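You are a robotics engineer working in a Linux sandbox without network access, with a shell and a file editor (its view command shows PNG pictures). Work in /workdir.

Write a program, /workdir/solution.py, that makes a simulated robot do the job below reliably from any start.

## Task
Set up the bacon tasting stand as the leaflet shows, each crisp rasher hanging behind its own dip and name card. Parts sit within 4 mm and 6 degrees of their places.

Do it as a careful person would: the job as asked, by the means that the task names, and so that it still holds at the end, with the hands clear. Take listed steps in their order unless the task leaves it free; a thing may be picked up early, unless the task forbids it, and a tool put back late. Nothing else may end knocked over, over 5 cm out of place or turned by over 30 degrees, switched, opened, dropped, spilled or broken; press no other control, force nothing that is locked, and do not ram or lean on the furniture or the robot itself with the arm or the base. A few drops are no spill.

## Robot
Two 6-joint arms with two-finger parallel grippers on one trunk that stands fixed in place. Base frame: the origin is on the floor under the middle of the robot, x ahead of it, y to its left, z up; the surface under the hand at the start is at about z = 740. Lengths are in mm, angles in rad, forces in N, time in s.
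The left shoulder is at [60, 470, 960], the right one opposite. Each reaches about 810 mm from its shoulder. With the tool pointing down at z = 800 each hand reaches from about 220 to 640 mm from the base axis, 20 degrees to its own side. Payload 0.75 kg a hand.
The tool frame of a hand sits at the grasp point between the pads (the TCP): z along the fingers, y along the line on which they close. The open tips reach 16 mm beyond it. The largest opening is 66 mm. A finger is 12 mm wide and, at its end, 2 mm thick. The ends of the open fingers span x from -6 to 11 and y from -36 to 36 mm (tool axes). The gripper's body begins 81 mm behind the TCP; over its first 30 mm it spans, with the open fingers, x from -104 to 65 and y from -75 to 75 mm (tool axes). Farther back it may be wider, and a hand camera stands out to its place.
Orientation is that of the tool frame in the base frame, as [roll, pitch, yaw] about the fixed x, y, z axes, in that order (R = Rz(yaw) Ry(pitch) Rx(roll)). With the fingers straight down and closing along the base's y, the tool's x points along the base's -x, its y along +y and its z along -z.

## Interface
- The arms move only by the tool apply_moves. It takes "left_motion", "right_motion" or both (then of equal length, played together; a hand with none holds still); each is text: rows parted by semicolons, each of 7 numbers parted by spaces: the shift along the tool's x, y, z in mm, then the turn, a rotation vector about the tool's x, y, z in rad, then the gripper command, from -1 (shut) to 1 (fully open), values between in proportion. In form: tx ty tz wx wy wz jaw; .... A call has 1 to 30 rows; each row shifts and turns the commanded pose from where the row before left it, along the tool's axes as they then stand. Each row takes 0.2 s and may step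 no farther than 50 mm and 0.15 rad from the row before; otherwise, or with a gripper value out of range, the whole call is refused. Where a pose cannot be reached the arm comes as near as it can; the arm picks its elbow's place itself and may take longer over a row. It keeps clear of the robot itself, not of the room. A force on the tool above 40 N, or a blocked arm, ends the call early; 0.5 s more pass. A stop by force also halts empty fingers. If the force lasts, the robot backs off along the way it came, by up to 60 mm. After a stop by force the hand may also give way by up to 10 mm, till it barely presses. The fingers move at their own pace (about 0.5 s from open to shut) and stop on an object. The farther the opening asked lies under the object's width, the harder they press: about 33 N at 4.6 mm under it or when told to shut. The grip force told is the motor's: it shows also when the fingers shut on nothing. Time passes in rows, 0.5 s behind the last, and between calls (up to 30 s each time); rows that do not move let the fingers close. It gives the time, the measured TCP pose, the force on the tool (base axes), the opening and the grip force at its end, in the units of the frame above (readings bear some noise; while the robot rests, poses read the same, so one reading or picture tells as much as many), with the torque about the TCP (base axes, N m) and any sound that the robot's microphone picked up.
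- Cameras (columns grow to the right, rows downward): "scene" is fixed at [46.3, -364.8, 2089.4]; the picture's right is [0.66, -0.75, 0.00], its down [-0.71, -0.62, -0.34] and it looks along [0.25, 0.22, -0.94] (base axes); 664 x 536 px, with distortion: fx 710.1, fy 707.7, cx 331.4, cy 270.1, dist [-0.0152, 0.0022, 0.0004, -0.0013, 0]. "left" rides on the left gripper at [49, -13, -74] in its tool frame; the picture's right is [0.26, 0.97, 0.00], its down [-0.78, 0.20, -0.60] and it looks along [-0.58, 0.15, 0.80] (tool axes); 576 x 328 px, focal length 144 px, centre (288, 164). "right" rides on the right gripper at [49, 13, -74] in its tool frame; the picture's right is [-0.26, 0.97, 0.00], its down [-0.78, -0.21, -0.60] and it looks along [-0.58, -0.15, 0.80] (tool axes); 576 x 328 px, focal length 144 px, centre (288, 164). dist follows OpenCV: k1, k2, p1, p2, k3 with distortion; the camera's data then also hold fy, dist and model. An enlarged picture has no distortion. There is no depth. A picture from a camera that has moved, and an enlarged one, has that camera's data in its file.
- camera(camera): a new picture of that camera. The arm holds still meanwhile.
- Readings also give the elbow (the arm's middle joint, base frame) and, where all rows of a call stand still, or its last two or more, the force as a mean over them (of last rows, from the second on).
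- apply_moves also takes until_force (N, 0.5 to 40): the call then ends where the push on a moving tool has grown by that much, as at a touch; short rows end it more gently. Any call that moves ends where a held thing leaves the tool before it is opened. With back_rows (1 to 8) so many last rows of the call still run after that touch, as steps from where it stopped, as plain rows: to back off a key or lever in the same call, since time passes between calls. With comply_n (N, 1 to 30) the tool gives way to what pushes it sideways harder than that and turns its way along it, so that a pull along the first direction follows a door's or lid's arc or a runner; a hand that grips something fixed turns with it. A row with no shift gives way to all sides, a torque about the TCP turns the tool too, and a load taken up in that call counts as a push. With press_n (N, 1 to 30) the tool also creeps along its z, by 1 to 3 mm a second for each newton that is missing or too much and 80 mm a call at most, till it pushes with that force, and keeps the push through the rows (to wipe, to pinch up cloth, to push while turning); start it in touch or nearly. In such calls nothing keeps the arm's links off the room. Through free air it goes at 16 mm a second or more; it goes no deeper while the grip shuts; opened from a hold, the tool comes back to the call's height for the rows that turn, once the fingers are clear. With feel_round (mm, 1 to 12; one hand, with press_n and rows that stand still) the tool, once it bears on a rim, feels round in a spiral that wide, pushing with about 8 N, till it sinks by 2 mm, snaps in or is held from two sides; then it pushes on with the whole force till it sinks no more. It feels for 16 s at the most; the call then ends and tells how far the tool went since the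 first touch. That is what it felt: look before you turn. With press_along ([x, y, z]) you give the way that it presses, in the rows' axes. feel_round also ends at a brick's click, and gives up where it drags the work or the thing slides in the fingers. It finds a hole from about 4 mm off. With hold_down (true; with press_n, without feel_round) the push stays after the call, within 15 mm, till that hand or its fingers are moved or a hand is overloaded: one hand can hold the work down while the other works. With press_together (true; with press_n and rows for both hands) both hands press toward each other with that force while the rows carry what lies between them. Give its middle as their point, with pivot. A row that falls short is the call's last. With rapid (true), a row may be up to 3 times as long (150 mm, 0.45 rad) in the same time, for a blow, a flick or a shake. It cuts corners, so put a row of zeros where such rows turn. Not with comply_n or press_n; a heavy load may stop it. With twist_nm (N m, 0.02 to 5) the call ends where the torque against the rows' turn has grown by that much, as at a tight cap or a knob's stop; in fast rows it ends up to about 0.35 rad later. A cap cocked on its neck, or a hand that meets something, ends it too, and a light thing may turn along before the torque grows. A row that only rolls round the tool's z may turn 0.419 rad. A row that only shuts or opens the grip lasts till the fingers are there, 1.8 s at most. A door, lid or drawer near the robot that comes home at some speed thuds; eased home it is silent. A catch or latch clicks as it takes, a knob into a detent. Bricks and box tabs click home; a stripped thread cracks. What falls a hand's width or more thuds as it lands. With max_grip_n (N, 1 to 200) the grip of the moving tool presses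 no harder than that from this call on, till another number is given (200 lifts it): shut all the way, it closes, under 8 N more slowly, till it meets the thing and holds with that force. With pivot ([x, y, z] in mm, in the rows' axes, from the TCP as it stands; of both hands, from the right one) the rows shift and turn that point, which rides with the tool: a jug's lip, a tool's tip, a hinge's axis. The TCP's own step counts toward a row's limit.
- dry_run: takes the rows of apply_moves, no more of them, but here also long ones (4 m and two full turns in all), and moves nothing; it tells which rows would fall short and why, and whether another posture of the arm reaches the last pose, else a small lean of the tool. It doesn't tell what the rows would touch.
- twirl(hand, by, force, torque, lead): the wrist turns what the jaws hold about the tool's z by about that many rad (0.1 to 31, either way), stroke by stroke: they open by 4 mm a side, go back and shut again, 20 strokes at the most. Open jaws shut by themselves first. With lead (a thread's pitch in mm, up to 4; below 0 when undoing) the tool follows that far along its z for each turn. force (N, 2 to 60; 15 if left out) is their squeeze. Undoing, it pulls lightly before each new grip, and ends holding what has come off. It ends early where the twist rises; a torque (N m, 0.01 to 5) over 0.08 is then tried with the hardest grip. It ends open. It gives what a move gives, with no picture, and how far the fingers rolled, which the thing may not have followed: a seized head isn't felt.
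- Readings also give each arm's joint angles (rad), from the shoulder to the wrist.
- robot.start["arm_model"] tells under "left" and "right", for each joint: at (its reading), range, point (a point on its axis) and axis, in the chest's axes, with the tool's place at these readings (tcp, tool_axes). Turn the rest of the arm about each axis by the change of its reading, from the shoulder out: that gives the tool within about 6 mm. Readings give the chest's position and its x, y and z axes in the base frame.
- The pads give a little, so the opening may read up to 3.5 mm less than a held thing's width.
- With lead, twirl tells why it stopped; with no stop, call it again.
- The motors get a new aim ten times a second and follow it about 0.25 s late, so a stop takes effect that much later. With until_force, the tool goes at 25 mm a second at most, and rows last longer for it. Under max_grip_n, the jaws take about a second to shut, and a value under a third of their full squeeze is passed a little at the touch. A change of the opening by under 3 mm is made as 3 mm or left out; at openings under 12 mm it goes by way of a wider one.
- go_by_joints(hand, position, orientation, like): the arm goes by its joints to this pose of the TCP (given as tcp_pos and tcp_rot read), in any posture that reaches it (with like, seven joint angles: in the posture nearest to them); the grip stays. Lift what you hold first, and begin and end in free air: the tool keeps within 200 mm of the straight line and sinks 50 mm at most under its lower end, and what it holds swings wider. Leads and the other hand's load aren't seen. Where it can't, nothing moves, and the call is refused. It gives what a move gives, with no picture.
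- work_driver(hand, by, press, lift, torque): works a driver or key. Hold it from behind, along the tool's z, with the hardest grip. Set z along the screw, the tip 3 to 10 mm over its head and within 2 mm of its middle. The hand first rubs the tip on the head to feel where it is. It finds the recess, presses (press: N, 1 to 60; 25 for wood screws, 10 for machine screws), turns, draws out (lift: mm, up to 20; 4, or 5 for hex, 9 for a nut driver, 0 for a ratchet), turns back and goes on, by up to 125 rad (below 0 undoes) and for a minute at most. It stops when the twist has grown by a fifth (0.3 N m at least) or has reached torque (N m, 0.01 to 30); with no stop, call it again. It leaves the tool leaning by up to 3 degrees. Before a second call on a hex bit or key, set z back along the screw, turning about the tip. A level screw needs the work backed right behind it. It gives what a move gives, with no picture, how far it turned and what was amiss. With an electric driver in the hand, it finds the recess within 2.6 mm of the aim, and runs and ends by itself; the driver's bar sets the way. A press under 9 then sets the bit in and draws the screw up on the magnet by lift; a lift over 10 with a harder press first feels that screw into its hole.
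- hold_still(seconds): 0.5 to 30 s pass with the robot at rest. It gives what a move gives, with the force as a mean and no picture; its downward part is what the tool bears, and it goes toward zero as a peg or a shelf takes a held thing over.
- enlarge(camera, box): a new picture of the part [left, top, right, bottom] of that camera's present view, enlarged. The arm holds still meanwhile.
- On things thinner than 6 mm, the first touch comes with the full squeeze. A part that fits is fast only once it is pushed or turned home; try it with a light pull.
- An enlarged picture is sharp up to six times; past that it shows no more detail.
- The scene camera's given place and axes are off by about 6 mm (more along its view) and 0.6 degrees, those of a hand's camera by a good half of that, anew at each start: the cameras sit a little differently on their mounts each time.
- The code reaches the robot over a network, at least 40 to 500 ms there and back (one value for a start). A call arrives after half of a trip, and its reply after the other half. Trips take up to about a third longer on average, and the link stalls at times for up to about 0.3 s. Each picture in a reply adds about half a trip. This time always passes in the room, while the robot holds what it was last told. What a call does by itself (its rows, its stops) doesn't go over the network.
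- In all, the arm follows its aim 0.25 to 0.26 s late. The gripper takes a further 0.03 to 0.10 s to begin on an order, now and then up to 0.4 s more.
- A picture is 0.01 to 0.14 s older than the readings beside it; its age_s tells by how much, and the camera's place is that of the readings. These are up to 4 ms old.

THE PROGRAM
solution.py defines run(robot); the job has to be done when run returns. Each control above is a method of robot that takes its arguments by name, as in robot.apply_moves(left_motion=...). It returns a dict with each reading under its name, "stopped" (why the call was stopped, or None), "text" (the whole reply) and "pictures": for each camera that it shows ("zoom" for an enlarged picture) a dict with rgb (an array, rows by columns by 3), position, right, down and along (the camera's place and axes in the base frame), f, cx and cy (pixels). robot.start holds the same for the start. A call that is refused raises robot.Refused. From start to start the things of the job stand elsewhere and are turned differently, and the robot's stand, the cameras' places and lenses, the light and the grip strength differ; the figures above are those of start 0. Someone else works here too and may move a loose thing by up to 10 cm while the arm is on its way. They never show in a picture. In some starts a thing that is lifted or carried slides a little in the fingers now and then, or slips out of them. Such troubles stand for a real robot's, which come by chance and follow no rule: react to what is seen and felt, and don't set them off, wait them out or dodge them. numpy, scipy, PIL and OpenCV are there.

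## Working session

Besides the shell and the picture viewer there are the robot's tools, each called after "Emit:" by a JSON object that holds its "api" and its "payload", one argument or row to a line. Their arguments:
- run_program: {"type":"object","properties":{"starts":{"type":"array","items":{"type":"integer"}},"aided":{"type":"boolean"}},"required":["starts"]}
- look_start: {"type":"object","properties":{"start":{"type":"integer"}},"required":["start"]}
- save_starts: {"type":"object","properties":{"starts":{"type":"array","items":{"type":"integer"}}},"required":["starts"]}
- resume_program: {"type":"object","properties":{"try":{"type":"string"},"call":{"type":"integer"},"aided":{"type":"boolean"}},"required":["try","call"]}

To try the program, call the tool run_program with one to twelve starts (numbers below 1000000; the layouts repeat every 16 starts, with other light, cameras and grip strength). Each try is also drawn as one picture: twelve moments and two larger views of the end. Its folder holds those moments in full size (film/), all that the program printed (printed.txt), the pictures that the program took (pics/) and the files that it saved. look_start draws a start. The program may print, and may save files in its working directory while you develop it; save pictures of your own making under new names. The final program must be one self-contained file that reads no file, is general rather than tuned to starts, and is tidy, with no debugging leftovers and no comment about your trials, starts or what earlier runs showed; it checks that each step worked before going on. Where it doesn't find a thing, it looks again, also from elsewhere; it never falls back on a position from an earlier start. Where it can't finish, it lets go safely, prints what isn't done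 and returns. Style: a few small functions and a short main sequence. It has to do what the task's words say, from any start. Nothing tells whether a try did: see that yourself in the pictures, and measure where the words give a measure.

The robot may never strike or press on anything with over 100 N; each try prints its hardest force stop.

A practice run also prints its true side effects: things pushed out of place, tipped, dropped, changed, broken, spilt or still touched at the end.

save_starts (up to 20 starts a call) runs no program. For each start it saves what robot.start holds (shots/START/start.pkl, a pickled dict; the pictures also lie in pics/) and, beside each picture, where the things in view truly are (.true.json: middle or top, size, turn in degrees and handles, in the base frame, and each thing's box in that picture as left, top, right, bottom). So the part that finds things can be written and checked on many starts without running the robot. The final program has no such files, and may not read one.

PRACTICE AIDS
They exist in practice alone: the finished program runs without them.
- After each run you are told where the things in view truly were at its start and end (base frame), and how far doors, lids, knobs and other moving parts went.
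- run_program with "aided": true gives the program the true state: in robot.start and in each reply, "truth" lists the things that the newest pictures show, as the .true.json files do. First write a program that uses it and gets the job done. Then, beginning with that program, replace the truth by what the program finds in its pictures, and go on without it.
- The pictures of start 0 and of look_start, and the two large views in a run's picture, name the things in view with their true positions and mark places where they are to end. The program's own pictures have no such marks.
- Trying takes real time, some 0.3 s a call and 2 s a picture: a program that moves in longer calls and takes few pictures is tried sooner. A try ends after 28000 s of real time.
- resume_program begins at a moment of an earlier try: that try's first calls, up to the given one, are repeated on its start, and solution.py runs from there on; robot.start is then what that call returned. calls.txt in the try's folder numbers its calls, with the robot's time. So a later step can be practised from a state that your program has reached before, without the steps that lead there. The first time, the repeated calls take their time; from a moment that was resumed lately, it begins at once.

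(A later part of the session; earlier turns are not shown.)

```bash
cd /workdir && cat src/a_base.py src/b_things.py
```

```text
"""Sets up the bacon tasting stand in the leaflet's order: cups, cards, posts, rail, rashers.

Lengths are in mm and poses are 4 x 4 matrices. Every thing is found by fitting a model of its
edges to the pictures; the arms are calibrated against the stand before the work begins.
"""
import functools
import itertools
from dataclasses import dataclass, replace

import cv2
import numpy as np
from scipy.optimize import least_squares, linear_sum_assignment
from scipy.spatial import ConvexHull
from scipy.spatial.transform import Rotation

TABLE = 740.0
DEG = np.pi / 180
inv, norm = np.linalg.inv, np.linalg.norm


class Trouble(Exception):
    """A step did not work out."""


# ---------------------------------------------------------------- poses and kinematics

def pose(rotation=np.eye(3), position=(0, 0, 0)):
    T = np.eye(4)
    T[:3, :3], T[:3, 3] = rotation, position
    return T


def rz(a):
    c, s = np.cos(a), np.sin(a)
    return np.array([[c, -s, 0], [s, c, 0], [0, 0, 1]])


def ry(a):
    c, s = np.cos(a), np.sin(a)
    return np.array([[c, 0, s], [0, 1, 0], [-s, 0, c]])


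def turn(vector):
    return cv2.Rodrigues(np.array(vector, float))[0]


def rotvec(R):
    return Rotation.from_matrix(R).as_rotvec()


def at(x=0, y=0, z=0, yaw=0):
    return pose(rz(yaw), (x, y, z))


def twist(v):
    return pose(turn(v[:3]), v[3:6])


def untwist(T):
    return np.r_[rotvec(T[:3, :3]), T[:3, 3]]


def carry(T, points):
    return np.asarray(points, float) @ T[:3, :3].T + T[:3, 3]


def wrap(angle):
    return (angle + np.pi) % (2 * np.pi) - np.pi


def yaw_of(T):
    return np.arctan2(T[1, 0], T[0, 0])


def lean_of(T):
    return np.arccos(np.clip(T[2, 2], -1, 1))


def levelled(T, z=TABLE):
    return at(*T[:2, 3], z, yaw_of(T))


def grid(*axes):
    return np.array(list(itertools.product(*axes)), float)


def spread(half, step):
    return np.arange(-(half // step), half // step + 1) * step


UPPER_ARM, FOREARM, HAND = np.array([59.55, 0, 300]), 300.0, 199.7


def forward(q):
    """The tool's pose from the shoulder at these joint angles."""
    upper = rz(q[0]) @ ry(q[1])
    fore = upper @ ry(q[2])
    tool = fore @ rz(q[3]) @ ry(q[4]) @ rz(q[5])
    return pose(tool, upper @ UPPER_ARM + FOREARM * fore[:, 2] + HAND * tool[:, 2])


def inverse(T):
    """The elbow-up joint angles of a tool pose; the elbow is straight where it is out of reach."""
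    wrist, a, crank = T[:3, 3] - HAND * T[:3, 2], norm(UPPER_ARM), np.arctan2(*UPPER_ARM[::2])
    bend = np.arccos(np.clip((wrist @ wrist - a * a - FOREARM ** 2) / (2 * a * FOREARM), -1, 1))
    swing = np.arctan2(wrist[1], wrist[0])
    lift = np.arctan2(norm(wrist[:2]), wrist[2]) - np.arctan2(FOREARM * np.sin(bend), a + FOREARM * np.cos(bend))
    M = (rz(swing) @ ry(lift + bend)).T @ T[:3, :3]
    return np.array([swing, lift - crank, bend + crank, np.arctan2(M[1, 2], M[0, 2]),
                     np.arccos(np.clip(M[2, 2], -1, 1)), np.arctan2(M[2, 1], -M[2, 0])])


# ---------------------------------------------------------------- shapes
# An edge is a row of: point, tangent, direction to the inside, colour step towards the inside.

def tone(*rgb):
    return np.array(rgb) / norm(rgb)


DARK, LIGHT, ANY = tone(-1, -1, -1), tone(1, 1, 1), np.zeros(3)
BRASS, WOOD, VIVID = tone(.55, .25, -.8), tone(.5, -.1, -.85), tone(.1, -.3, -1)


def stroke(a, b, inward, colour, spacing=4):
    a, b = np.array(a, float), np.array(b, float)
    n = max(3, int(norm(b - a) / spacing))
    rest = np.full((n, 9), [*(b - a) / norm(b - a), *inward, *colour])
    return np.hstack([a + (np.arange(n)[:, None] + .5) / n * (b - a), rest])


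def ring(centre, radius, colour, n=24):
    a = np.arange(n) * 2 * np.pi / n
    out = np.stack([np.cos(a), np.sin(a), 0 * a], 1)
    return np.hstack([centre + radius * out, out @ rz(-np.pi / 2), -out, np.full((n, 3), colour)])


def polygon(corners, colour, spacing=4):
    corners = np.array(corners, float)
    return np.vstack([stroke(a, b, corners.mean(0) - (a + b) / 2, colour, spacing)
                      for a, b in zip(corners, np.roll(corners, 1, 0))])


def rectangle(x, y, half_x, half_y, z, colour, spacing=4):
    edges = polygon([(x + i * half_x, y + j * half_y, z) for i, j in ((1, 1), (-1, 1), (-1, -1), (1, -1))], colour, spacing)
    edges[:, 6:9] /= norm(edges[:, 6:9], axis=1, keepdims=True)
    return edges


def moved(edges, T):
    return np.hstack([carry(T, edges[:, :3]), edges[:, 3:6] @ T[:3, :3].T, edges[:, 6:9] @ T[:3, :3].T, edges[:, 9:]])


def far(edges, eye, slope=0.0):
    """Those edges whose inside is turned to the eye; a negative slope takes more of them."""
    sight = eye - edges[:, :3]
    return edges[np.sum(sight * edges[:, 6:9], 1) > slope * abs(sight[:, 2])]


def near(edges, eye, slope=0.0):
    sight = eye - edges[:, :3]
    return edges[np.sum(sight * edges[:, 6:9], 1) <= slope * abs(sight[:, 2])]


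def flanks(eye, radius, low, high, colour, spacing=3):
    """The two outlines of an upright cylinder."""
    half, spacing = np.arccos(radius / max(norm(eye[:2]), radius)), spacing * norm(eye - [0, 0, high]) / (norm(eye[:2]) + 1)
    outs = [rz(np.arctan2(eye[1], eye[0]) + s * half)[:, 0] for s in (-1, 1)]
    return np.vstack([stroke(radius * o + [0, 0, low], radius * o + [0, 0, high], -o, colour, spacing) for o in outs])


def outline(eye, low, high, colour, spacing=4, along=(0, 1, 2)):
    """A box's outline, as far as it runs along these axes."""
    ends, found = np.array([low, high], float), [np.zeros((0, 12))]
    seen = np.array([eye < ends[0], eye > ends[1]])
    for k, s, t in itertools.product(along, (0, 1), (0, 1)):
        i, j = (k + 1) % 3, (k + 2) % 3
        if seen[s, i] != seen[t, j]:
            a, inward = ends.copy(), np.zeros(3)
            a[:, i], a[:, j], inward[i], inward[j] = ends[s, i], ends[t, j], 1 - 2 * s, 1 - 2 * t
            found.append(stroke(*a, inward, colour, spacing))
    return np.vstack(found)


class Solid:
    """A convex body."""

    def __init__(self, corners):
        self.corners = np.array(corners, float)
        self.planes = np.unique(ConvexHull(self.corners).equations.round(6), axis=0)


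def box(low, high):
    return Solid(grid(*zip(low, high)))


def column(x, y, radius, low, high):
    return Solid(np.vstack([ring((x, y, z), radius * 1.02, ANY, 12)[:, :3] for z in (low, high)]))


class Bodies:
    """Solids in their places, each with its owner: a list of (owner, pose, solid)."""

    def __init__(self, placed):
        self.owners = [owner for owner, _, _ in placed]
        self.corners = [carry(T, solid.corners) for _, T, solid in placed]
        self.planes = [solid.planes @ inv(T) for _, T, solid in placed]
        self.packed = [(np.vstack(rows), np.cumsum([0] + [len(r) for r in rows[:-1]])) if placed else None
                       for rows in (self.corners, self.planes)]

    def beyond(self, other):
        """For each of these solids and each of the other's, how far the latter lies outside a face of the former."""
        (planes, plane_starts), (corners, corner_starts) = self.packed[1], other.packed[0]
        heights = planes[:, :3] @ corners.T + planes[:, 3:]
        return np.maximum.reduceat(np.minimum.reduceat(heights, corner_starts, 1), plane_starts, 0)

    def gap(self, other):
        return np.maximum(self.beyond(other), other.beyond(self).T).min()


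# ---------------------------------------------------------------- the things of the job

COLUMNS = {'maple': -120, 'pepper': -40, 'chilli': 40, 'herb': 120}
BOARD, WELL_Y, WELL_Z, SLOT_Y, SOCKET_X, SOCKET_Y, SOCKET_Z, SHOULDER = 22, -12, 8, -68, 168, 50, 8, 150
SOCKETS, HOLDER_SLOTS = (-SOCKET_X, SOCKET_X), (-72, -24, 24, 72)
STAND_FACE, STAND_FOOT = rectangle(0, 0, 190, 85, BOARD - .4, DARK, 7), rectangle(0, 0, 190, 85, 0, DARK, 14)
WELL_RIMS = np.vstack([ring((x, WELL_Y, BOARD - .4), 24, DARK, 32) for x in COLUMNS.values()])
STAND_LIPS = np.vstack([rectangle(x, SLOT_Y, 31.05, 4.8, 31.25, LIGHT, 5) for x in COLUMNS.values()])
SOCKET_RIMS = np.vstack([ring((x, SOCKET_Y, 36), r, c) for x in SOCKETS for r, c in ((13, LIGHT), (9.6, DARK))])
HOLDER_LIPS = np.vstack([rectangle(0, y, 31.05, 4.8, 21.25, LIGHT, 8) for y in HOLDER_SLOTS])
EYE_RIMS, EYE_FEET, EYE_HOLES = (np.vstack([ring((x, 0, z), r, c) for x in SOCKETS])
                                 for z, r, c in ((14, 10.3, BRASS), (0, 10.3, BRASS), (14, 6.35, DARK)))
SHEET = pose(turn([61.2 * DEG, 0, 0]), (0, 0, 3))


def stand_edges(eye):
    rims = far(WELL_RIMS, eye, .15)
    floors = rims * ([1] * 9 + [-1] * 3) - 13.2 * np.eye(12)[2]
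    rims = WELL_RIMS if norm(eye) < 400 else rims
    return [far(STAND_FACE, eye), near(STAND_FOOT, eye, -.15), rims, floors, far(STAND_LIPS, eye, -.05), SOCKET_RIMS]


def leaflet_edges(eye):
    return [moved(edges, SHEET) for edges in (rectangle(0, 151.5, 210, 151.5, 0, ANY, 20), rectangle(152, 64, 45, 20.5, 0, DARK, 8),
                                              polygon([(-196, 189, 0), (-117, 173, 0), (-105, 195, 0), (-182, 210, 0)], DARK, 8))]


def rack_edges(eye):
    return [rectangle(0, 0, 144.5, 39.5, 3, ANY, 8), outline(eye, (-130, -5, 106), (130, 5, 116), ANY, 12, along=[0]),
            *[outline(eye, (x - 1.5, -11.5, 3), (x + 1.5, 11.5, 116), ANY, 12) for x in (-135, 135)]]


def holder_edges(eye):
    return [outline(eye, (-37.7, -89.7, 0), (37.7, 89.7, 12), WOOD, 6), far(HOLDER_LIPS, eye, -.05)]


def block_edges(eye):
    return [outline(eye, (-50, -25, 0), (50, 25, 29.6), WOOD)]


def cup_edges(eye):
    return [ring((0, 0, 35), 20.25, VIVID, 36), far(ring((0, 0, 35), 22.8, LIGHT, 36), eye, -.1),
            flanks(eye, 23, 5, 33, ANY, 2), near(ring((0, 0, 2), 22.8, ANY, 36), eye, -.2)]


def card_edges(eye):
    return [outline(eye, (-27.9, -.9, 0), (27.9, .9, 44), VIVID, 2)]


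def post_edges(eye):
    top = ring((0, 0, SHOULDER), 7, BRASS, 24)
    return [flanks(eye, 7, 3, SHOULDER, BRASS, 5), flanks(eye, 3.45, SHOULDER + 3, 163, BRASS, 1.5), far(top, eye, -.1),
            near(top, eye, -.1) * ([1] * 9 + [0] * 3), near(ring((0, 0, .5), 6.8, ANY, 32), eye, -.03)]


def rail_edges(eye):
    return [outline(eye, (-156, -5, 2.4), (156, 5, 11.6), WOOD, 4, along=[0]), EYE_HOLES,
            far(EYE_RIMS[abs(EYE_RIMS[:, 0]) > 160], eye, -.1), near(EYE_FEET[abs(EYE_FEET[:, 0]) > 160], eye, -.15)]


def rasher_edges(eye):
    end = np.sign(eye[0])
    found = [stroke((-14.7 * end, -5, 2.8), (-14.7 * end, 5, 2.8), (end, 0, 0), VIVID, 1),
             stroke((14.7 * end, -5, .5), (14.7 * end, 5, .5), (-end, 0, 1), VIVID, 1)]
    for s in (-1, 1):
        if s * eye[1] > 8.3 - eye[2] / 15:
            found += [stroke((x, s * 8.3, -3), (x, s * 11, -45), (-x, 0, 0), VIVID, 5) for x in (-14.7, 14.7)]
        else:
            found += [stroke((-13, s * 7.8, 1), (13, s * 7.8, 1), (0, -s, -1), VIVID, 2.5),
                      stroke((14.7 * end, s * 8.3, -3), (14.7 * end, s * 10, -30), (-end, -s, 0), ANY, 5)]
    return found


def finger_edges(eye):
    """The tips of the open fingers."""
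    return [stroke(np.multiply(a, [1, s, 1]), np.multiply(b, [1, s, 1]), inward, DARK, 1.5) for s in (-1, 1)
            for a, b, inward in (((6.9, 36.3, 15), (12.8, 49, -14), (-1, -s, 0)), ((-1.5, 33, 15.5), (5.5, 33, 15.5), (0, 0, -1)),
                                 ((-2.9, 33, 15), (-10.6, 34.9, -14), (1, 0, 0)))]


RESTING, ASTRAY = (.5, .5, 3, 5, 5, 2), (1.5, 1.5, 1.5, 2.5, 2.5, 1)
SHIFTED = [at(x, y) for x, y in grid((-6, 0, 6), (-4, 0, 4))]
LEANING = [twist([lean, 0, 0, 0, y, 0]) for lean, y in grid((-.12, .12), (-6.5, 0, 6.5))]
ONE_END_UP = [twist([0, -.16 * end, 0, 5 * end, 0, 4.5]) for end in (-1, 1)]


@dataclass(eq=False)
class Kind:
    """What things of one sort look like, and how they are handled."""
    name: str
    edges: callable
    solids: list
    sketch: tuple = None         # how coarsely, and by how many of its groups of edges, it is searched for
    period: float = 180          # degrees after which it looks the same; 0 if it is round
    core: object = None          # points that show its flavour's colour
    palette: dict = None         # those colours, as tint() gives them
    sheen: tuple = (1, 1)        # how much duller or brighter they may look
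    slack: tuple = RESTING       # how freely it sits in its seat: turns in degrees, then shifts
    strays: tuple = ()           # other poses in which it may rest in its seat
    lapses: tuple = ()           # such poses that show even from afar
    proof: float = 0.45          # the share of its edges that shows it to be there
    width: float = 0             # the opening that the fingers read on it
    opening: float = 66
    force: float = 200
    depth: float = 0             # how far it sinks into the snug part of its seat
    lift: float = 0              # how far it must rise to be well clear
    grasps: tuple = ()           # the fingertips' x and z on it, and the hand's tilt in degrees
    leans: tuple = ((0,), (0,))  # sideways leans in degrees that it bears when taken and when put
    slopes: tuple = (0,)         # of its way out of the seat, along its x
    asides: tuple = ((), ())     # sideways shifts for a good look at it when seated and when held
    lookout: float = 0           # how much higher the hand rises for that look
    corner: float = 0            # the x of the corner by which it is led in first, if any

    def __post_init__(self):
        self.corners = np.vstack([np.zeros(3)] + [solid.corners for solid in self.solids])
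        self.radius, self.top = norm(self.corners[:, :2], axis=1).max(), self.corners[:, 2].max()

    def sketched(self, riders=()):
        """A stand-in to search for, with the (part, pose) that it bears."""
        return replace(self, edges=lambda eye: self.edges(eye)[:self.sketch[1]] + [
            moved(part.kind.seen_from(eye, seat)[::2], seat) for part, seat in riders])

    def seen_from(self, eye, T):
        return np.vstack(self.edges(carry(inv(T), eye)))


STAND = Kind('stand', stand_edges, [box((-190, -85, 0), (190, 85, BOARD))]
             + [box((x - 31, SLOT_Y - 4.6, BOARD), (x + 31, SLOT_Y + 4.6, 31)) for x in COLUMNS.values()]
             + [column(x, SOCKET_Y, 12.6, BOARD, 36) for x in SOCKETS], (6.5, 2), 360, slack=(.3, .3, .4, 1.5, 1.5, 1.2), proof=.3)
LEAFLET = Kind('leaflet', leaflet_edges, [Solid([(x, y, z) for x in (-215, 215) for y, z in ((-5, 0), (145, 275), (230, 0))])],
               (8, 3), 360)
RACK = Kind('rack', rack_edges, [box((-145, -40, 0), (145, 40, 3)), box((-135, -5, 106), (135, 5, 116))]
            + [box((x - 2, -12, 3), (x + 2, 12, 117)) for x in (-135, 135)], (4.5, 4), proof=.3)
HOLDER = Kind('card holder', holder_edges, [box((-38, -90, 0), (38, 90, 12))]
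              + [box((-31, y - 4.6, 12), (31, y + 4.6, 21)) for y in HOLDER_SLOTS], (4, 1), proof=.38)
BLOCK = Kind('post block', block_edges, [box((-50, -25, 0), (50, 25, 30))], (3.5, 1))
CUP = Kind('cup', cup_edges, [column(0, 0, 23, 0, 36)], (1.4, 4), period=0, core=grid(spread(12, 4), spread(12, 4), [33]),
           palette={'maple': (1.25, .96), 'pepper': (.31, .1), 'chilli': (.78, .05), 'herb': (.5, .77)},
           slack=(.5, .5, .1, 1, 1, .6), width=45, depth=14, lift=29,
           grasps=[(0, 21, t) for t in (0, 10, 20, 28, 35, 42, 50)] + [(0, 27, t) for t in (36, 43, 50)])
CARD = Kind('card', card_edges, [box((-28, -1, 0), (28, 1, 44))], core=grid(spread(24, 4), [0], [18, 22, 32, 36, 40]),
            palette={'maple': (.59, .42), 'pepper': (.12, .08), 'chilli': (.45, .08), 'herb': (.1, .3)}, sheen=(.8, 1.8),
            slack=(2, .5, .8, .9, .6, .6), strays=LEANING + ONE_END_UP, lapses=ONE_END_UP,
            width=1, opening=24, depth=9.3, lift=24, corner=28,
            grasps=[(x, 31, t) for x, t in ((0, 0), (0, 15), (0, 28), (-8, 35), (-16, 40))],
            leans=(spread(16, 4), spread(8, 2)), asides=((28, -54, 15), (-14, 16)))
POST = Kind('post', post_edges, [column(0, 0, 7, 0, SHOULDER), column(0, 0, 3.5, SHOULDER, 171)], period=0,
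            slack=(.5, .5, .1, .6, .6, .6), proof=.25, width=13, opening=46, depth=28, lift=43,
            grasps=[(0, z, t) for z, t in ((100, 10), (100, 25), (92, 40), (85, 50), (75, 60))], asides=((), (-24, 24)))
RAIL = Kind('rail', rail_edges, [box((-158, -5, 0), (158, 5, 14))] + [column(x, 0, 10, 0, 14) for x in SOCKETS], (3.5, 4),
            slack=(1, .2, .6, 2, 2, .5), strays=SHIFTED, width=9.2, opening=36, depth=21, lift=36,
            grasps=[(x, 4.5 + t / 30, t) for x, t in ((0, 0), (0, 15), (0, 28), (-25, 35), (-50, 38))], leans=(spread(12, 4), (0,)))
RASHER = Kind('rasher', rasher_edges, [Solid([(x, s * y, z) for x in (-15, 15) for s in (-1, 1) for y, z in ((8.4, 3), (16, -85))])],
              core=grid(spread(10, 2), [-4, 0, 4], [-2, 1]),
              palette={'maple': (1.09, .63), 'pepper': (.29, .07), 'chilli': (.86, .14), 'herb': (.56, .48)},
              slack=(1.2, .5, 1.5, 2.5, 1.2, .6), strays=SHIFTED, lapses=[at(x) for x in (-9, -6, -3, 3, 6, 9)],
              proof=.3, width=19.5, opening=42, force=8, lift=98, lookout=50,
              grasps=[(x, -8, t) for x, t in ((0, 0), (0, 15), (0, 28), (-4, 39))],
              leans=(spread(10, 5), spread(15, 7.5)), slopes=(0, -.4, -.8))
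CARD_HUES = {'maple': tone(.35, .45, -.8), 'pepper': DARK, 'chilli': tone(.7, -.55, -.45), 'herb': tone(-.75, .65, -.1)}


class Thing:
    """One thing: its pose T as last seen, its support (None for the table), its seat on that, and its goal on the stand."""

    def __init__(self, kind, label='', goal=None):
        self.kind, self.label, self.goal = kind, label, goal
        self.T, self.support, self.seat, self.lost = np.eye(4), None, np.eye(4), True

    def __str__(self):
        return ('the %s %s' % (self.label, self.kind.name)).replace('  ', ' ')

    @property
    def known(self):
        return not self.lost and (self.support is None or self.support.known)

    @property
    def home(self):
        return self.support.T @ self.seat if self.support else self.seat

    @property
    def slack(self):
        return self.kind.slack if self.support or self.kind is STAND else RESTING

    def bodies(self, T=None):
        return [(self, self.T if T is None else T, solid) for solid in self.kind.solids]
```

```bash
cd /workdir && cat src/c_vision.py src/d_arm.py
```

```text
# ---------------------------------------------------------------- seeing

def sample(image, pixels, how=cv2.INTER_LINEAR, border=cv2.BORDER_REPLICATE):
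    return cv2.remap(image, pixels.astype(np.float32), None, how, borderMode=border)


def strength(steps, colour):
    """How far colour steps go the expected way; their size where any way will do."""
    size = np.sqrt(np.einsum('...i,...i', steps, steps))
    return np.where(colour.any(-1), np.einsum('...i,...i', steps, colour), 0.7 * size)


class View:
    """A picture, its camera's pose, and the hands and other bodies that may stand in the way."""

    def __init__(self, picture, T, hands=(), bodies=()):
        self.T, self.f, self.centre = T, picture['f'], np.array([picture['cx'], picture['cy']]) - 0.5
        self.rgb = cv2.GaussianBlur(picture['rgb'].astype(np.float32), (0, 0), 0.8)
        self.hands, self.bodies = [*hands], Bodies([*hands, *bodies])

    def pixels(self, points):
        local = (points - self.T[:3, 3]) @ self.T[:3, :3]
        return local[..., :2] / np.maximum(local[..., 2:], 1) * self.f + self.centre

    def pixel_size(self, points):
        return np.maximum((points - self.T[:3, 3]) @ self.T[:3, 2], 1) / self.f

    def shows(self, points, owner=None):
        pixels, eye = self.pixels(points), self.T[:3, 3]
        seen = ((pixels > 3) & (pixels < np.array(self.rgb.shape[1::-1]) - 4)).all(1)
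        if self.bodies.owners and seen.any():
            (planes, starts), rays = self.bodies.packed[1], points[seen] - eye
            slope = rays @ planes[:, :3].T
            crossing = (0.7 - planes[:, :3] @ eye - planes[:, 3]) / np.where(slope == 0, 1e-9, slope)
            enters = np.maximum.reduceat(np.where(slope < 0, crossing, 0), starts, 1)
            leaves = np.minimum.reduceat(np.where(slope >= 0, crossing, 9), starts, 1)
            hidden = (enters < leaves) & ((1 - enters) * norm(rays, axis=1, keepdims=True) > 4)
            seen[seen] = ~hidden[:, [other is not owner for other in self.bodies.owners]].any(1)
        return seen

    def edges(self, thing, T):
        """The thing's edges that this view should show if it stood at T."""
        edges = thing.kind.seen_from(self.T[:3, 3], T)
        if thing.kind is CARD and thing.label:
            edges[:, 9:] = CARD_HUES[thing.label]
        return edges[self.shows(carry(T, edges[:, :3]), thing)]

    def normals(self, edges, T):
        """Where the edges lie in the picture, and the direction across them to the inside."""
        pixels, ahead, inside = (self.pixels(carry(T, edges[:, :3] + 0.05 * d)) for d in (0, edges[:, 3:6], edges[:, 6:9]))
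        across = (ahead - pixels)[:, ::-1] * [-1, 1]
        across *= np.sign(np.sum(across * (inside - pixels), 1, keepdims=True))
        return pixels, across / (norm(across, axis=1, keepdims=True) + 1e-12)

    def match(self, edges, T, reach):
        """For each edge the best colour step within reach (px): its pixel, its normal, and if there is one."""
        pixels, across = self.normals(edges, T)
        offsets = spread(reach + 2, 0.5)
        profile = sample(self.rgb, pixels[:, None] + across[:, None] * offsets[:, None], cv2.INTER_CUBIC)
        steps = strength((profile[:, 2:] - profile[:, :-2]) / (profile.mean(1, keepdims=True) + 15), edges[:, None, 9:])
        before, here, after, offsets = steps[:, :-2], steps[:, 1:-1], steps[:, 2:], offsets[2:-2]
        merit = ((here > before) & (here >= after)) * np.minimum(here, 0.3) * np.exp(-0.5 * (offsets / reach) ** 2)
        best = np.arange(len(edges)), merit.argmax(1)
        shift = offsets[best[1]] + 0.25 * (before - after)[best] / np.minimum((before + after - 2 * here)[best], -1e-9)
        found = merit[best] > 0.035
        return pixels + across * np.where(found, shift, 0)[:, None], across, found

    def tint(self, thing, T):
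        """How red and how green the thing is, measured by the table's brightness and less any white gloss."""
        points = carry(T, thing.kind.core)
        seen = self.shows(points, thing)
        table = np.percentile(self.rgb[::8, ::8], 75, axis=(0, 1))
        light = (sample(self.rgb, self.pixels(points[seen] if seen.any() else points)[None])[0] / table) ** 2.2
        return np.sqrt(np.median(light - light.min(1, keepdims=True), 0))[:2]


def search(view, kind, poses, shifts, blur):
    """Tries each pose with each shift; gives each pose at its best shift, best first."""
    results, slopes = [], {}
    for T in poses:
        edges = kind.seen_from(view.T[:3, 3], T)
        edges = edges[np.linspace(0, len(edges) - 1, 64).astype(int)]
        points = carry(T, edges[:, :3])
        sigma = 1.5 ** round(np.log(np.clip(blur / np.median(view.pixel_size(points)), 1, 25)) / np.log(1.5))
        if sigma not in slopes:
            shade = cv2.GaussianBlur(np.log(view.rgb + 15), (0, 0), sigma)
            slopes[sigma] = [cv2.Sobel(shade, -1, i, 1 - i, scale=sigma * 0.31) for i in (1, 0)]
        across, pixels = view.normals(edges, T)[1].astype(np.float32), view.pixels(points + shifts[:, None])
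        steps = sum(sample(slopes[sigma][i], pixels, border=cv2.BORDER_CONSTANT) * across[:, i:i + 1] for i in (0, 1))
        merit = np.tanh(strength(steps, edges[:, 9:].astype(np.float32)) / 0.1).sum(1)
        results.append((merit.max(), at(*shifts[merit.argmax()]) @ T))
    return [T for _, T in sorted(results, key=lambda result: -result[0])]


def nearby(view, kind, T, reach):
    """The likeliest pose within reach of T, at the same height."""
    blur = 1 + reach / 25
    yaws = spread(min(reach / kind.radius, .5), 2.5 * blur / kind.radius) if kind.period else [0]
    steps = spread(reach, 1.5 * blur)
    return search(view, kind, [T @ at(yaw=yaw) for yaw in yaws], grid(steps, steps, [0]), blur)[0]


def scan(view, kind, surface, spans, others, count):
    """Likely poses anywhere within these spans of a surface's x and y, clear of the other bodies."""
    blur, tile, picks, corners = kind.sketch[0], 220 if kind.period else 60, [], kind.solids[0].corners
    step, steps = 2.5 * blur / kind.radius, spread(tile / 2 + blur, 2 * blur)
    yaws = spread(.9, step) - np.pi / 2 if kind.name == LEAFLET.name else np.arange(0, max(kind.period * DEG, step), step)
    tiles = grid(*[np.arange(low + tile / 2, high, tile) for low, high in spans])
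    for T in search(view, kind, [surface @ at(x, y, 0, yaw) for x, y in tiles for yaw in yaws], grid(steps, steps, [0]), blur):
        fresh = all(abs(carry(T, corners) - carry(U, corners)).max() > 16 + 4 * blur for U in picks)
        if fresh and Bodies(Thing(kind).bodies(T)).gap(others) > -12:
            picks.append(T)
            if len(picks) == count:
                break
    return picks


@dataclass
class Fit:
    share: float                 # of the edges that agree
    T: np.ndarray
    certainty: np.ndarray        # the information matrix of a twist of the pose


def fit(views, thing, T, doubt, reach, about=None):
    """Fits a pose to the edges found within reach (mm). It is good to doubt beforehand:
    turns in degrees, then shifts, on its own axes or those of about."""
    about = T if about is None else about
    rest, doubt, x = inv(about) @ T, np.multiply(doubt, [DEG] * 3 + [1] * 3), np.zeros(6)
    for span in reach * np.array([1, .7, .45, .3, .15, 0, 0]):
        seen = []
        for view in views:
            edges = view.edges(thing, T)
            if len(edges) > 3:
                size = np.median(view.pixel_size(carry(T, edges[:, :3])))
                grain = np.hypot(0.4, 0.15 / size)
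                radius = np.clip(span / size, 1.5 + 2 * grain, 30)
                seen.append((view, carry(rest, edges[:, :3]), *view.match(edges, T, radius), grain, radius / 4))
        if not seen:
            return Fit(0.0, T, np.zeros((6, 6)))

        def errors(x):
            U = about @ twist(x)
            return np.concatenate([np.sum((view.pixels(carry(U, p)) - m) * n, 1) for view, p, m, n, *_ in seen])
        found, grain, scale, count = np.hstack([np.broadcast_arrays(*s[4:], s[4].sum()) for s in seen])
        error = errors(x)
        jacobian = np.stack([errors(x + d) - error for d in np.eye(6) * 1e-5], 1) / 1e-5
        for _ in range(3):
            weighted = jacobian.T * found / (1 + (error / scale) ** 2) / (grain ** 2 * np.maximum(1, count / 25))
            x = x - np.linalg.solve(weighted @ jacobian + np.diag(doubt ** -2.0), weighted @ error + x / doubt ** 2)
            error = errors(x)
        T = about @ twist(x) @ rest
    return Fit(np.sum(found * (abs(error) < 2.5 * grain)) / (len(found) + 5), T, weighted @ jacobian)


def best_of(fits):
    return max(fits, key=lambda found: found.share)


# ---------------------------------------------------------------- the arms

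DOWN, TIP = np.diag([-1.0, 1.0, -1.0]), np.array([2.0, 0, 16])
LOWER = np.array([-2.9, -1.6, 0.5, -2.2, 0.27, -2.85])
UPPER = np.array([2.9, 1.17, 2.85, 2.2, 2.1, 2.85])
SAG = np.array([[0, -17, 0, 0, 0, 0], [0, -6.5, -9, 0, 0, 0], [0, -1.5, -2.5, 0, -5.5, 0]]) * 1e-3
PLAY = np.array([3, 6, 6, 2, 4.5, 3]) * 1e-3
FINGER = Solid([(TIP[0] + s * half, y, z) for half, ys, z in ((5.3, (0, 2.5), 16), (24, (4, 33), -50)) for s in (-1, 1) for y in ys])
KNUCKLE = box((-26, 4, -85), (30, 42, -46))
HAND_BODY = [box((-44, -78, -132), (32, 78, -79)), box((-107, -31, -138), (0, 31, -78)),
             box((0, -30, -112), (67, 30, -64)), box((-48, -48, -250), (48, 48, -130))]
FOREARM_BODY = box((-45, -45, -FOREARM), (45, 45, 0))
GRIPPER = Thing(Kind('gripper', finger_edges, []))


def matrix_of(picture):
    axes = np.stack([picture['right'], picture['down'], picture['along']], 1)
    return pose(Rotation.from_matrix(axes).as_matrix(), picture['position'])


def sag(q):
    """How far each joint's command must lead it to bear the upper arm, the forearm and the hand."""
    return np.sin(q[1] + np.array([0.2, q[2], q[2] + q[4]])) @ SAG


def line(A, B, step=20.0):
    """The poses on the straight way from A to B."""
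    shift, spin = B[:3, 3] - A[:3, 3], rotvec(A[:3, :3].T @ B[:3, :3])
    n = int(max(norm(shift) / step, norm(spin) / 0.12)) + 1
    return [pose(A[:3, :3] @ turn(spin * t), A[:3, 3] + shift * t) for t in np.arange(1, n + 1) / n]


def path(poses, step):
    return [T for A, B in zip(poses, poses[1:]) for T in line(A, B, step)]


def fingers(T, gap):
    mirrors = [T @ np.diag([1, s, 1, 1]) @ at(0, gap / 2) for s in (-1, 1)]
    return [(GRIPPER, U, solid) for U in mirrors for solid in (FINGER, KNUCKLE)]


def enlarge(robot, camera, view, points):
    """A picture of that part of a camera's whole view which holds the points."""
    size = np.array(view.rgb.shape[1::-1])
    pixels = np.clip(view.pixels(points), 0, size)
    span = size * np.clip(np.max((np.ptp(pixels, axis=0) + 12) / size), 1 / 6, 1)
    corner = np.clip((pixels.min(0) + pixels.max(0) - span) / 2, 0, size - span)
    return robot.enlarge(camera=camera, box=[int(v) for v in (*corner, *corner + span)])['pictures']['zoom']


class Arm:
    """One arm. It corrects for the errors of its footing and its joints' zeros, for the drift of its command,
    and for how far each joint trails that: by a sag, plus a play whose sign is that of the joint's last motion."""

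    def __init__(self, robot, side):
        self.robot, self.side, self.sign = robot, side, 1 if side == 'left' else -1
        self.shoulder = np.array([60.0, 470 * self.sign, 960])
        self.footing, self.zeros, self.play = at(*self.shoulder), np.zeros(6), PLAY
        self.opening, self.load, self.held, self.origin = 66.0, None, None, None
        self.read(robot.start)
        self.command, self.lens = self.q + 0.9 * sag(self.q), robot.start['pictures'][side]
        self.mount = self.given_mount = inv(self.tool) @ matrix_of(self.lens)
        self.parked = self.unpolar([self.sign * np.pi / 2, 300, 120, 0, 0, 0])

    def read(self, reply):
        """Takes in a reply. The coarse joint readings are refined by the finer pose reading."""
        axes = Rotation.from_euler('xyz', reply[self.side + '_tcp_rot']).as_matrix()
        told = pose(axes, reply[self.side + '_tcp_pos'] - self.shoulder)
        coarse = np.delete(reply[self.side + '_joint angles'], 2) * np.where([1, 0, 0, 1, 0, 1], -self.sign, 1)
        self.gap = reply[self.side + '_finger_gap']
        self.note(least_squares(lambda q: np.r_[(q - coarse) / 6e-4, untwist(inv(told) @ forward(q)) / np.repeat([1e-3, .08], 3)],
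                                coarse, max_nfev=3).x)

    def note(self, q):
        self.q = q
        if self.load:
            self.load.T = self.tool @ self.held

    @property
    def tool(self):
        return self.footing @ forward(self.q + self.zeros)

    def angles_at(self, T):
        """What the joints read when the tool is truly at this pose."""
        return inverse(inv(self.footing) @ T) - self.zeros

    def strain(self, T):
        """How far (rad) the joints lie beyond their comfortable range at this pose; below 0 within it."""
        q = self.angles_at(T)
        return max((LOWER - q).max(), (q - UPPER).max())

    def within_reach(self, T):
        """The pose, drawn towards the shoulder as far as need be."""
        wrist = T[:3, 3] - HAND * T[:3, 2] - self.shoulder
        excess = max(0, 1 - np.sqrt(max(585 ** 2 - wrist[2] ** 2, 0)) / norm(wrist[:2]))
        return at(*-excess * wrist[:2]) @ T

    def bodies(self, T, gap):
        q = self.angles_at(T)
        forearm = pose(rz(q[0]) @ ry(q[1] + q[2]), T[:3, 3] - HAND * T[:3, 2])
        return fingers(T, gap) + [(GRIPPER, T, solid) for solid in HAND_BODY] + [(GRIPPER, forearm, FOREARM_BODY)]

    def rows_to(self, q):
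        """The rows that take the command to these joint angles."""
        poses = [forward(self.command)] + line(forward(self.command), forward(q), 45)
        self.command, steps = q, [np.roll(untwist(inv(A) @ B), 3) for A, B in zip(poses, poses[1:])]
        return [' '.join('%.6f' % v for v in (*step, self.opening / 33 - 1)) for step in steps]

    def send(self, rows, **options):
        for i in range(0, len(rows), 30):
            reply = self.robot.apply_moves(**{self.side + '_motion': ';'.join(rows[i:i + 30])}, **options)
            self.read(reply)
            if reply['stopped']:
                self.command = self.q
                if self.load and 'left the tool' in reply['stopped']:
                    self.load.lost, self.load = True, None
                raise Trouble('the %s arm was stopped: %s' % (self.side, reply['stopped']))

    def follow(self, poses, learn=True):
        """Moves through the poses and then slackens, so that friction holds the joints still."""
        rows, last, way = [], self.q, np.zeros(6)
        for q in map(self.angles_at, poses):
            moving = abs(q - last) > 1e-3
            way, last = np.where(moving, np.sign(q - last), way), np.where(moving, q, last)
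            slack, lead = q + sag(q), way * (self.play + np.eye(6)[1] * 0.4 * abs(sag(q)))
            rows += self.rows_to(slack + lead)
        for share in np.linspace(1, 0, 4):
            rows += self.rows_to(slack + share * lead)
        self.send(rows)
        short = np.clip(q - self.q, -0.012, 0.012) * abs(way) * learn
        self.command, self.play = self.command - 0.35 * short, self.play + 0.05 * way * short

    def move(self, T, step=12.0, learn=True):
        self.follow(line(self.tool, T, step), learn)

    def miss(self, T, point=TIP):
        """How far a point that rides with the tool lies from where pose T would put it."""
        return carry(self.tool, point) - carry(T, point)

    def settle(self, T, within, point=TIP):
        for _ in range(4):
            if norm(self.miss(T, point) * [1, 1, .6]) < within:
                return
            self.move(T, 4)

    def grip(self, opening, force=200):
        self.opening = opening
        self.send(self.rows_to(self.command) * 4, max_grip_n=force)

    def polar(self, T):
        """A pose as swing, radius and height about the shoulder, heading from the swing, and lean."""
        x, y, z = T[:3, 3] - self.shoulder
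        swing, upright = np.arctan2(y, x), T[:3, :3] @ DOWN
        heading = np.arctan2(upright[1, 0] - upright[0, 1], upright[0, 0] + upright[1, 1])
        return np.r_[swing, np.hypot(x, y), z, wrap(heading - swing), rotvec(rz(-heading) @ upright)[:2]]

    def unpolar(self, p):
        return pose(rz(p[0] + p[3]) @ turn([*p[4:], 0]) @ DOWN, self.shoulder + rz(p[0]) @ [p[1], 0, p[2]])

    def arc(self, A, B, step, bulge):
        """The poses on the way round the shoulder from A to B, eased at both ends and bowed outwards by the bulge."""
        a, b = self.polar(A), self.polar(B)
        t = np.linspace(0, 1, int((np.max(abs(b - a) * [max(a[1], b[1]), 1, 1, 280, 280, 280]) + abs(bulge)) / step) + 3)
        return [self.within_reach(self.unpolar(a + (b - a) * s + bulge * np.sin(np.pi * s) * np.eye(6)[1]))
                for s in t - np.sin(2 * np.pi * t) / 16]

    def snap(self, points=None):
        """A picture from the hand's camera, enlarged about the points; it also renews the joint readings."""
        if points is None:
            picture = self.robot.camera(camera=self.side)['pictures'][self.side]
        else:
            picture = enlarge(self.robot, self.side, View(self.lens, self.tool @ self.mount), points)
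        self.note(inverse(at(*-self.shoulder) @ matrix_of(picture) @ inv(self.given_mount)))
        return picture
```

```bash
cd /workdir && cat src/e_world.py src/g_plan.py
```

```text
# ---------------------------------------------------------------- the table and what is on it

TABLE_TOP = [('table', np.eye(4), box((100, -1200, 0), (1400, 1200, TABLE)))]
TRUNK = [('trunk', np.eye(4), box((-120, -600, 780), (181, 600, 843)))]
RAIL_Z = SOCKET_Z + SHOULDER
HANGING_Z, ALOFT = RAIL_Z + 14, (RAIL, RASHER)


class World:
    def __init__(self, robot):
        self.robot, self.arms = robot, [Arm(robot, 'left'), Arm(robot, 'right')]
        self.scene_lens = robot.start['pictures']['scene']
        self.scene_pose = matrix_of(self.scene_lens)
        self.fixtures = [Thing(kind) for kind in (STAND, LEAFLET, HOLDER, BLOCK, RACK)]
        self.stand, self.leaflet, holder, block, rack = self.fixtures
        self.rail = Thing(RAIL, goal=at(0, SOCKET_Y, RAIL_Z))
        cups, cards, rashers = ([Thing(kind, flavour, at(x, y, z)) for flavour, x in COLUMNS.items()] for kind, y, z in
                                ((CUP, WELL_Y, WELL_Z), (CARD, SLOT_Y, BOARD), (RASHER, SOCKET_Y, HANGING_Z)))
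        self.posts = posts = [Thing(POST, label, at(x, SOCKET_Y, SOCKET_Z)) for label, x in zip(('first', 'second'), SOCKETS)]
        self.steps = [cups, cards, posts, [self.rail], rashers]
        self.joined = {RAIL: posts + rashers, RASHER: [self.rail]}
        self.parts = sum(self.steps, [])
        self.things = self.fixtures + self.parts
        self.stores = {CARD: [(holder, at(0, y, 12)) for y in HOLDER_SLOTS], POST: [(block, at(x, 0, 4)) for x in (-27, 27)],
                       RASHER: [(rack, at(x, 0, 116)) for x in (-93, -31, 31, 93)]}
        for step in (cards, posts, rashers):
            for part, seat in zip(step, self.stores[step[0].kind]):
                self.rest(part, *seat)
                part.lost = step is not posts

    def bodies(self, *but):
        return TRUNK + [body for thing in self.things if thing.known and thing not in but for body in thing.bodies()]

    def obstacles(self, *but):
        return Bodies(self.bodies(*but) + TABLE_TOP)

    def front(self):
        """How near the robot the table surely reaches, going by what stands on it."""
        standing = [thing for thing in self.things if thing.known and not thing.support]
        return min((carry(thing.T, thing.kind.corners)[:, 0].min() for thing in standing), default=0)

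    def neighbours(self, part, support):
        """What a part must keep clear of as it leaves a seat on this support."""
        return Bodies(self.bodies(part, support, *self.joined.get(part.kind, [])))

    def riders(self, thing):
        """The parts that a thing bears, each with its pose on it."""
        return [(part, inv(thing.T) @ part.T) for part in self.parts if part.support is thing]

    def shift(self, thing, T):
        """Gives a thing a new pose; what it bears goes along."""
        for part, seat in self.riders(thing):
            self.shift(part, T @ seat)
        thing.T = T

    def rest(self, thing, support, seat):
        """Notes that a thing is in this seat."""
        thing.support, thing.seat, thing.lost = support, seat if support else levelled(seat), False
        self.shift(thing, thing.home)

    def free_seats(self, kind):
        """The places that are made for this kind of part and hold none, each as (support, seat)."""
        ready = kind is not RASHER or self.is_placed(self.rail)
        parts = [part for part in self.parts if part.kind is kind]
        seats = [(self.stand, part.goal) for part in parts if ready] + self.stores.get(kind, [])
        seats += [(part.support, part.seat) for part in parts if part.lost and part.support is self.stand]
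        return [(support, seat) for support, seat in seats if support.known and not any(
            part.known and norm((part.T - support.T @ seat)[:3, 3]) < 20 for part in parts)]

    def offset(self, part):
        """The part's pose as seen from its place."""
        return inv(self.stand.T @ part.goal) @ part.T

    def is_seated(self, part):
        """Whether a part is in its place on the stand, even if it leans or hangs somewhat askew."""
        off = self.offset(part)
        square = lean_of(off) < 10 * DEG and (not part.kind.period or abs(np.sin(yaw_of(off))) < 5 * DEG)
        near = norm(off[:2, 3]) < (10 if part.kind in ALOFT else 3.5) and abs(off[2, 3]) < 3
        return part.known and part.support is self.stand and square and near

    def is_placed(self, part, within=np.inf):
        off = self.offset(part)
        return self.is_seated(part) and lean_of(off) < 4.5 * DEG and (part.kind not in ALOFT or norm(off[:2, 3]) < within)

    def look(self, arm, points=None):
        picture = arm.snap(points)
        return View(picture, arm.tool @ arm.mount, fingers(arm.tool, arm.gap), self.bodies())

    def zoom(self, points):
        """The scene camera's view, enlarged about the points."""
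        return View(enlarge(self.robot, 'scene', View(self.scene_lens, self.scene_pose), points), self.scene_pose, bodies=self.bodies())

    def overview(self):
        """The scene camera's view, put together from four enlarged quarters."""
        height, width = self.scene_lens['rgb'].shape[:2]
        rgb, first = np.zeros((2 * height, 2 * width, 3), np.uint8), None
        for x, y in grid((0, width), (0, height)).astype(int).tolist():
            tile = self.robot.enlarge(camera='scene', box=[x // 2, y // 2, (x + width) // 2, (y + height) // 2])['pictures']['zoom']
            first = first or tile
            s = first['f'] / tile['f']
            shift = [first[c] - .5 - s * (tile[c] - .5) - corner for c, corner in (('cx', x), ('cy', y))]
            rgb[y:y + height, x:x + width] = cv2.warpAffine(tile['rgb'], np.c_[s * np.eye(2), shift], (width, height),
                                                            flags=cv2.INTER_CUBIC, borderMode=cv2.BORDER_REPLICATE)
        return View(dict(first, rgb=rgb), self.scene_pose, bodies=self.bodies())


def discord(view, thing, T):
    """How far the colour at pose T is from that of the thing's flavour."""
    if not thing.kind.palette:
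        return 0.0
    seen, due = view.tint(thing, T), np.array(thing.kind.palette[thing.label])
    return norm(seen - due * np.clip(seen @ due / (due @ due), *thing.kind.sheen))


def in_view(view, thing):
    return len(view.edges(thing, thing.home)) > 0.4 * len(thing.kind.seen_from(view.T[:3, 3], thing.home))


def recheck(world, view, thing):
    """Renews the pose of a thing on the table if its place is in view; it is lost if it is not there."""
    if in_view(view, thing):
        found = fit([view], thing, thing.home, RESTING, 4)
        if found.share > 0.5 and norm((found.T - thing.home)[:2, 3]) < 6 and discord(view, thing, found.T) < 0.35:
            world.rest(thing, None, found.T)
        else:
            thing.lost = True


def appraise(world, view, thing, T):
    """Fits a thing on the table and then what it bears; the share is for them all."""
    riders = world.riders(thing)
    view.bodies = Bodies(view.hands + world.bodies() + [body for part, seat in riders for body in part.bodies(T @ seat)])
    found = fit([view], thing, T, RESTING, 4)
    borne = [fit([view], Thing(part.kind), found.T @ seat, ASTRAY, 3).share for part, seat in riders]
    return replace(found, share=(2 * found.share + np.mean(borne or found.share)) / 3)


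def candidates(world, view, first, count):
    """Where a thing like this one may be, as (fit, support, seat): in a seat for it, on the table or, if a cup, on the board."""
    kind, loose = first.kind, []
    seated = [(fit([view], Thing(kind), support.T @ seat, ASTRAY, 3), support, seat) for support, seat in world.free_seats(kind)]
    table, board = (None, TABLE, (190, 850), (-720, 500)), (world.stand, BOARD, (-150, 150), (-90, 90))
    for support, level, *spans in [table] * bool(kind.sketch) + [board] * (kind is CUP):
        frame = support.T if support else np.eye(4)
        for T in scan(view, kind.sketched(world.riders(first)), frame @ at(z=level), spans, Bodies(world.bodies()), count):
            found = appraise(world, view, first, nearby(view, kind.sketched(), T, 5 * kind.sketch[0]))
            loose.append((found, support, levelled(inv(frame) @ found.T, level)))
    return seated + sorted(loose, key=lambda candidate: -candidate[0].share)


def unlikeness(view, thing, found, support, seat):
    """How badly a candidate suits a thing, by its edges, its colour and its support; 9 if not at all."""
    if thing.support and support is not thing.support and not thing.kind.sketch:
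        return 9
    if thing.kind is CARD:
        found = fit([view], thing, support.T @ seat, ASTRAY, 3)
    off = discord(view, thing, found.T)
    return off - 0.6 * found.share + 0.1 * (support is not thing.support) if off < 0.35 else 9


def spot(world, view, things):
    """Looks in a view for lost things of one kind."""
    view.bodies, kind, finds = Bodies(view.hands + world.bodies()), things[0].kind, []
    for found, *place in candidates(world, view, things[0], 6 + 2 * len(things)):
        fresh = all(norm((found.T - find[0].T)[:2, 3]) > 20 for find in finds)
        if fresh and found.share > (kind.proof + 0.07 if kind.sketch else 0.35):
            finds.append((found, *place))
    costs = np.array([[unlikeness(view, thing, *find) for find in finds] for thing in things])
    for i, j in zip(*linear_sum_assignment(np.minimum(costs, 0.2))):
        if costs[i, j] < 0.2:
            world.rest(things[i], *finds[j][1:])


def survey(world, view, things):
    """Checks that what stood on the table is still there, and looks for what is lost."""
    for thing in things:
        if thing.known and not thing.support:
            recheck(world, view, thing)
    for kind in dict.fromkeys(thing.kind for thing in things):
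        wanted = [thing for thing in things if thing.kind is kind and thing.lost]
        if wanted:
            spot(world, view, wanted)


# ---------------------------------------------------------------- planning

@dataclass
class Stance:
    """How an arm stands to a seat when it takes a part from it or puts one in."""
    arm: Arm
    support: Thing               # None for the table
    seat: np.ndarray             # on the support
    posture: np.ndarray          # the part's turn and lean in the seat
    grasp: np.ndarray            # the tool's pose on the part
    way: np.ndarray              # the direction in which the part comes out
    corner: float                # the x of the corner that goes in first, or 0
    cost: float = 0

    @property
    def place(self):
        return self.support.T @ self.seat if self.support else self.seat

    @property
    def tool(self):
        return self.place @ self.posture @ self.grasp

    def above(self, height):
        """The tool's pose at this height on the way out."""
        return at(*self.way * height / self.way[2]) @ self.tool

    def entry(self, depth):
        """The tool's poses that lead the part in, from over the mouth.
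        Corner first, it slides up to its end stop and is then laid level."""
        if not self.corner:
            return [self.above(depth + 4), self.above(max(depth - 9, 0))]
        pivot, side = self.place @ self.posture @ at(self.corner), np.sign(self.corner)
        return [pivot @ pose(ry(side * pitch * DEG), (side * slide, 0, height)) @ inv(pivot) @ self.tool
                for slide, height, pitch in ((-4.5, depth + 4, 9), (-4.5, 1.5, 9), (3.5, 1.5, 9), (2.5, 1, 0))]


def hover(stance, part, extra=0):
    """The pose above the grasp at which the open fingers are clear of the part."""
    return raised(stance.arm, stance.tool, stance.place[2, 3] + part.kind.top + 20 + extra - TIP[2] * stance.tool[2, 2])


def clearance(stance, part, obstacles, neighbours):
    """The least room for the open hand on its way to the seat, and for the part on its way out."""
    T, bodies = stance.tool, stance.arm.bodies
    way_in = [T] + line(T, hover(stance, part), 40)
    room = min(Bodies(bodies(U, 66 if U is way_in[-1] else part.kind.opening)).gap(obstacles) for U in way_in)
    way_out = [stance.above(part.kind.lift / 2), stance.above(part.kind.lift), stance.entry(part.kind.depth)[1]]
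    for U in way_out if room > -1 else ():
        room = min(room, Bodies(bodies(U, part.kind.width)).gap(obstacles), Bodies(part.bodies(U @ inv(stance.grasp))).gap(neighbours))
    return room


def stances(arm, kind, support, seat, grasp, putting):
    """All stances within the arm's reach for one grasp, the easiest first."""
    (x, z, tilt), found = grasp, []
    G, pivot = at(x, 0, z) @ pose(ry(-tilt * DEG) @ DOWN) @ at(*-TIP), at(0, 0, min(z, 0) if putting else z / 3)
    corners = {kind.corner * putting, -kind.corner * putting}
    for yaw, lean, slope, corner in grid(np.arange(0, 360, kind.period or 10) * DEG, kind.leans[putting], kind.slopes, corners):
        stance = Stance(arm, support, seat, at(yaw=yaw) @ pivot @ twist([lean * DEG, 0, 0, 0, 0, 0]) @ inv(pivot), G, None, corner)
        stance.way = (stance.place @ stance.posture)[:3, :3] @ [slope, 0, 1]
        T = stance.tool
        strain = max(map(arm.strain, [T, stance.above(kind.lift)] + stance.entry(kind.depth)[:2 * bool(corner)]))
        if strain < 0.03:
            effort = np.interp(strain, (-0.25, 0, 0.03), (0, 2, 6)) + abs(arm.polar(T)[3]) / 2
            stance.cost = effort + abs(tilt - kind.grasps[0][2]) / 30 + abs(lean) / 3 - 3 * slope
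            found.append(stance)
    return sorted(found, key=lambda stance: stance.cost)


class Planner:
    """Finds the legs, each a (take, put) of stances, that bring a part to a seat."""

    def __init__(self, world, part):
        self.world, self.part, self.obstacles, self.known = world, part, world.obstacles(part), {}

    def stance(self, arm, seat, grasp, putting):
        key = arm, seat[0], seat[1].tobytes(), grasp, putting
            best, neighbours = None, None
            for stance in stances(arm, self.part.kind, *seat, grasp, putting):
                if best and stance.cost > best.cost:
                    break
                neighbours = neighbours or self.world.neighbours(self.part, seat[0])
                room = clearance(stance, self.part, self.obstacles, neighbours)
                stance.cost += max(6 - room, 0) / 4 + 12 * (room < 1.2)
                if room > -1 and not (best and best.cost < stance.cost):
                    best = stance
            self.known[key] = best

    def leg(self, source, target):
        """The cheapest (cost, take, put) from one seat to another."""
        legs = [(np.inf, None, None)]
        for arm, grasp in itertools.product(self.world.arms, self.part.kind.grasps):
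            take = self.stance(arm, source, grasp, False)
            put = take and self.stance(arm, target, grasp, True)
            if put:
                legs.append((2 + take.cost + put.cost, take, put))
        return min(legs, key=lambda leg: leg[0])

    def stations(self):
        """Seats where the part may rest while the other hand comes, the most central first."""
        world, kind = self.world, self.part.kind
        spare = {CUP: [(None, at(x, y, TABLE)) for x, y in grid(np.arange(260, 560, 30), spread(150, 30))]
                 + [(world.stand, at(x, 50, BOARD)) for x in spread(120, 30)],
                 RAIL: [(None, at(x, y, TABLE, np.pi / 2)) for x, y in grid(np.arange(220, 400, 30), spread(100, 50))],
                 RASHER: [(world.stand, at(x, SOCKET_Y, HANGING_Z)) for x in spread(130, 10)]}.get(kind, [])
        found = []
        for support, seat in spare + world.free_seats(kind):
            T = support.T @ seat if support else seat
            if T[0, 3] > world.front() + 20 and Bodies(self.part.bodies(T)).gap(world.neighbours(self.part, support)) > 10:
                found.append((max(norm(T[:2, 3] - arm.shoulder[:2]) for arm in world.arms), support, seat))
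        return [(support, seat) for _, support, seat in sorted(found, key=lambda station: station[0])[:12]]

    def first_leg(self):
        part = self.part
        source, target = (part.support, part.seat), (self.world.stand, part.goal)
        best = self.leg(source, target)
        for station in self.stations() if best[0] > 7 else []:
            onward = self.leg(station, target)[0]
            if onward < best[0]:
                cost, take, put = self.leg(source, station)
                best = min(best, (cost + onward, take, put), key=lambda leg: leg[0])
        if best[1] is None:
            raise Trouble('no hand can bring %s to its place' % part)
        return best[1:]
```

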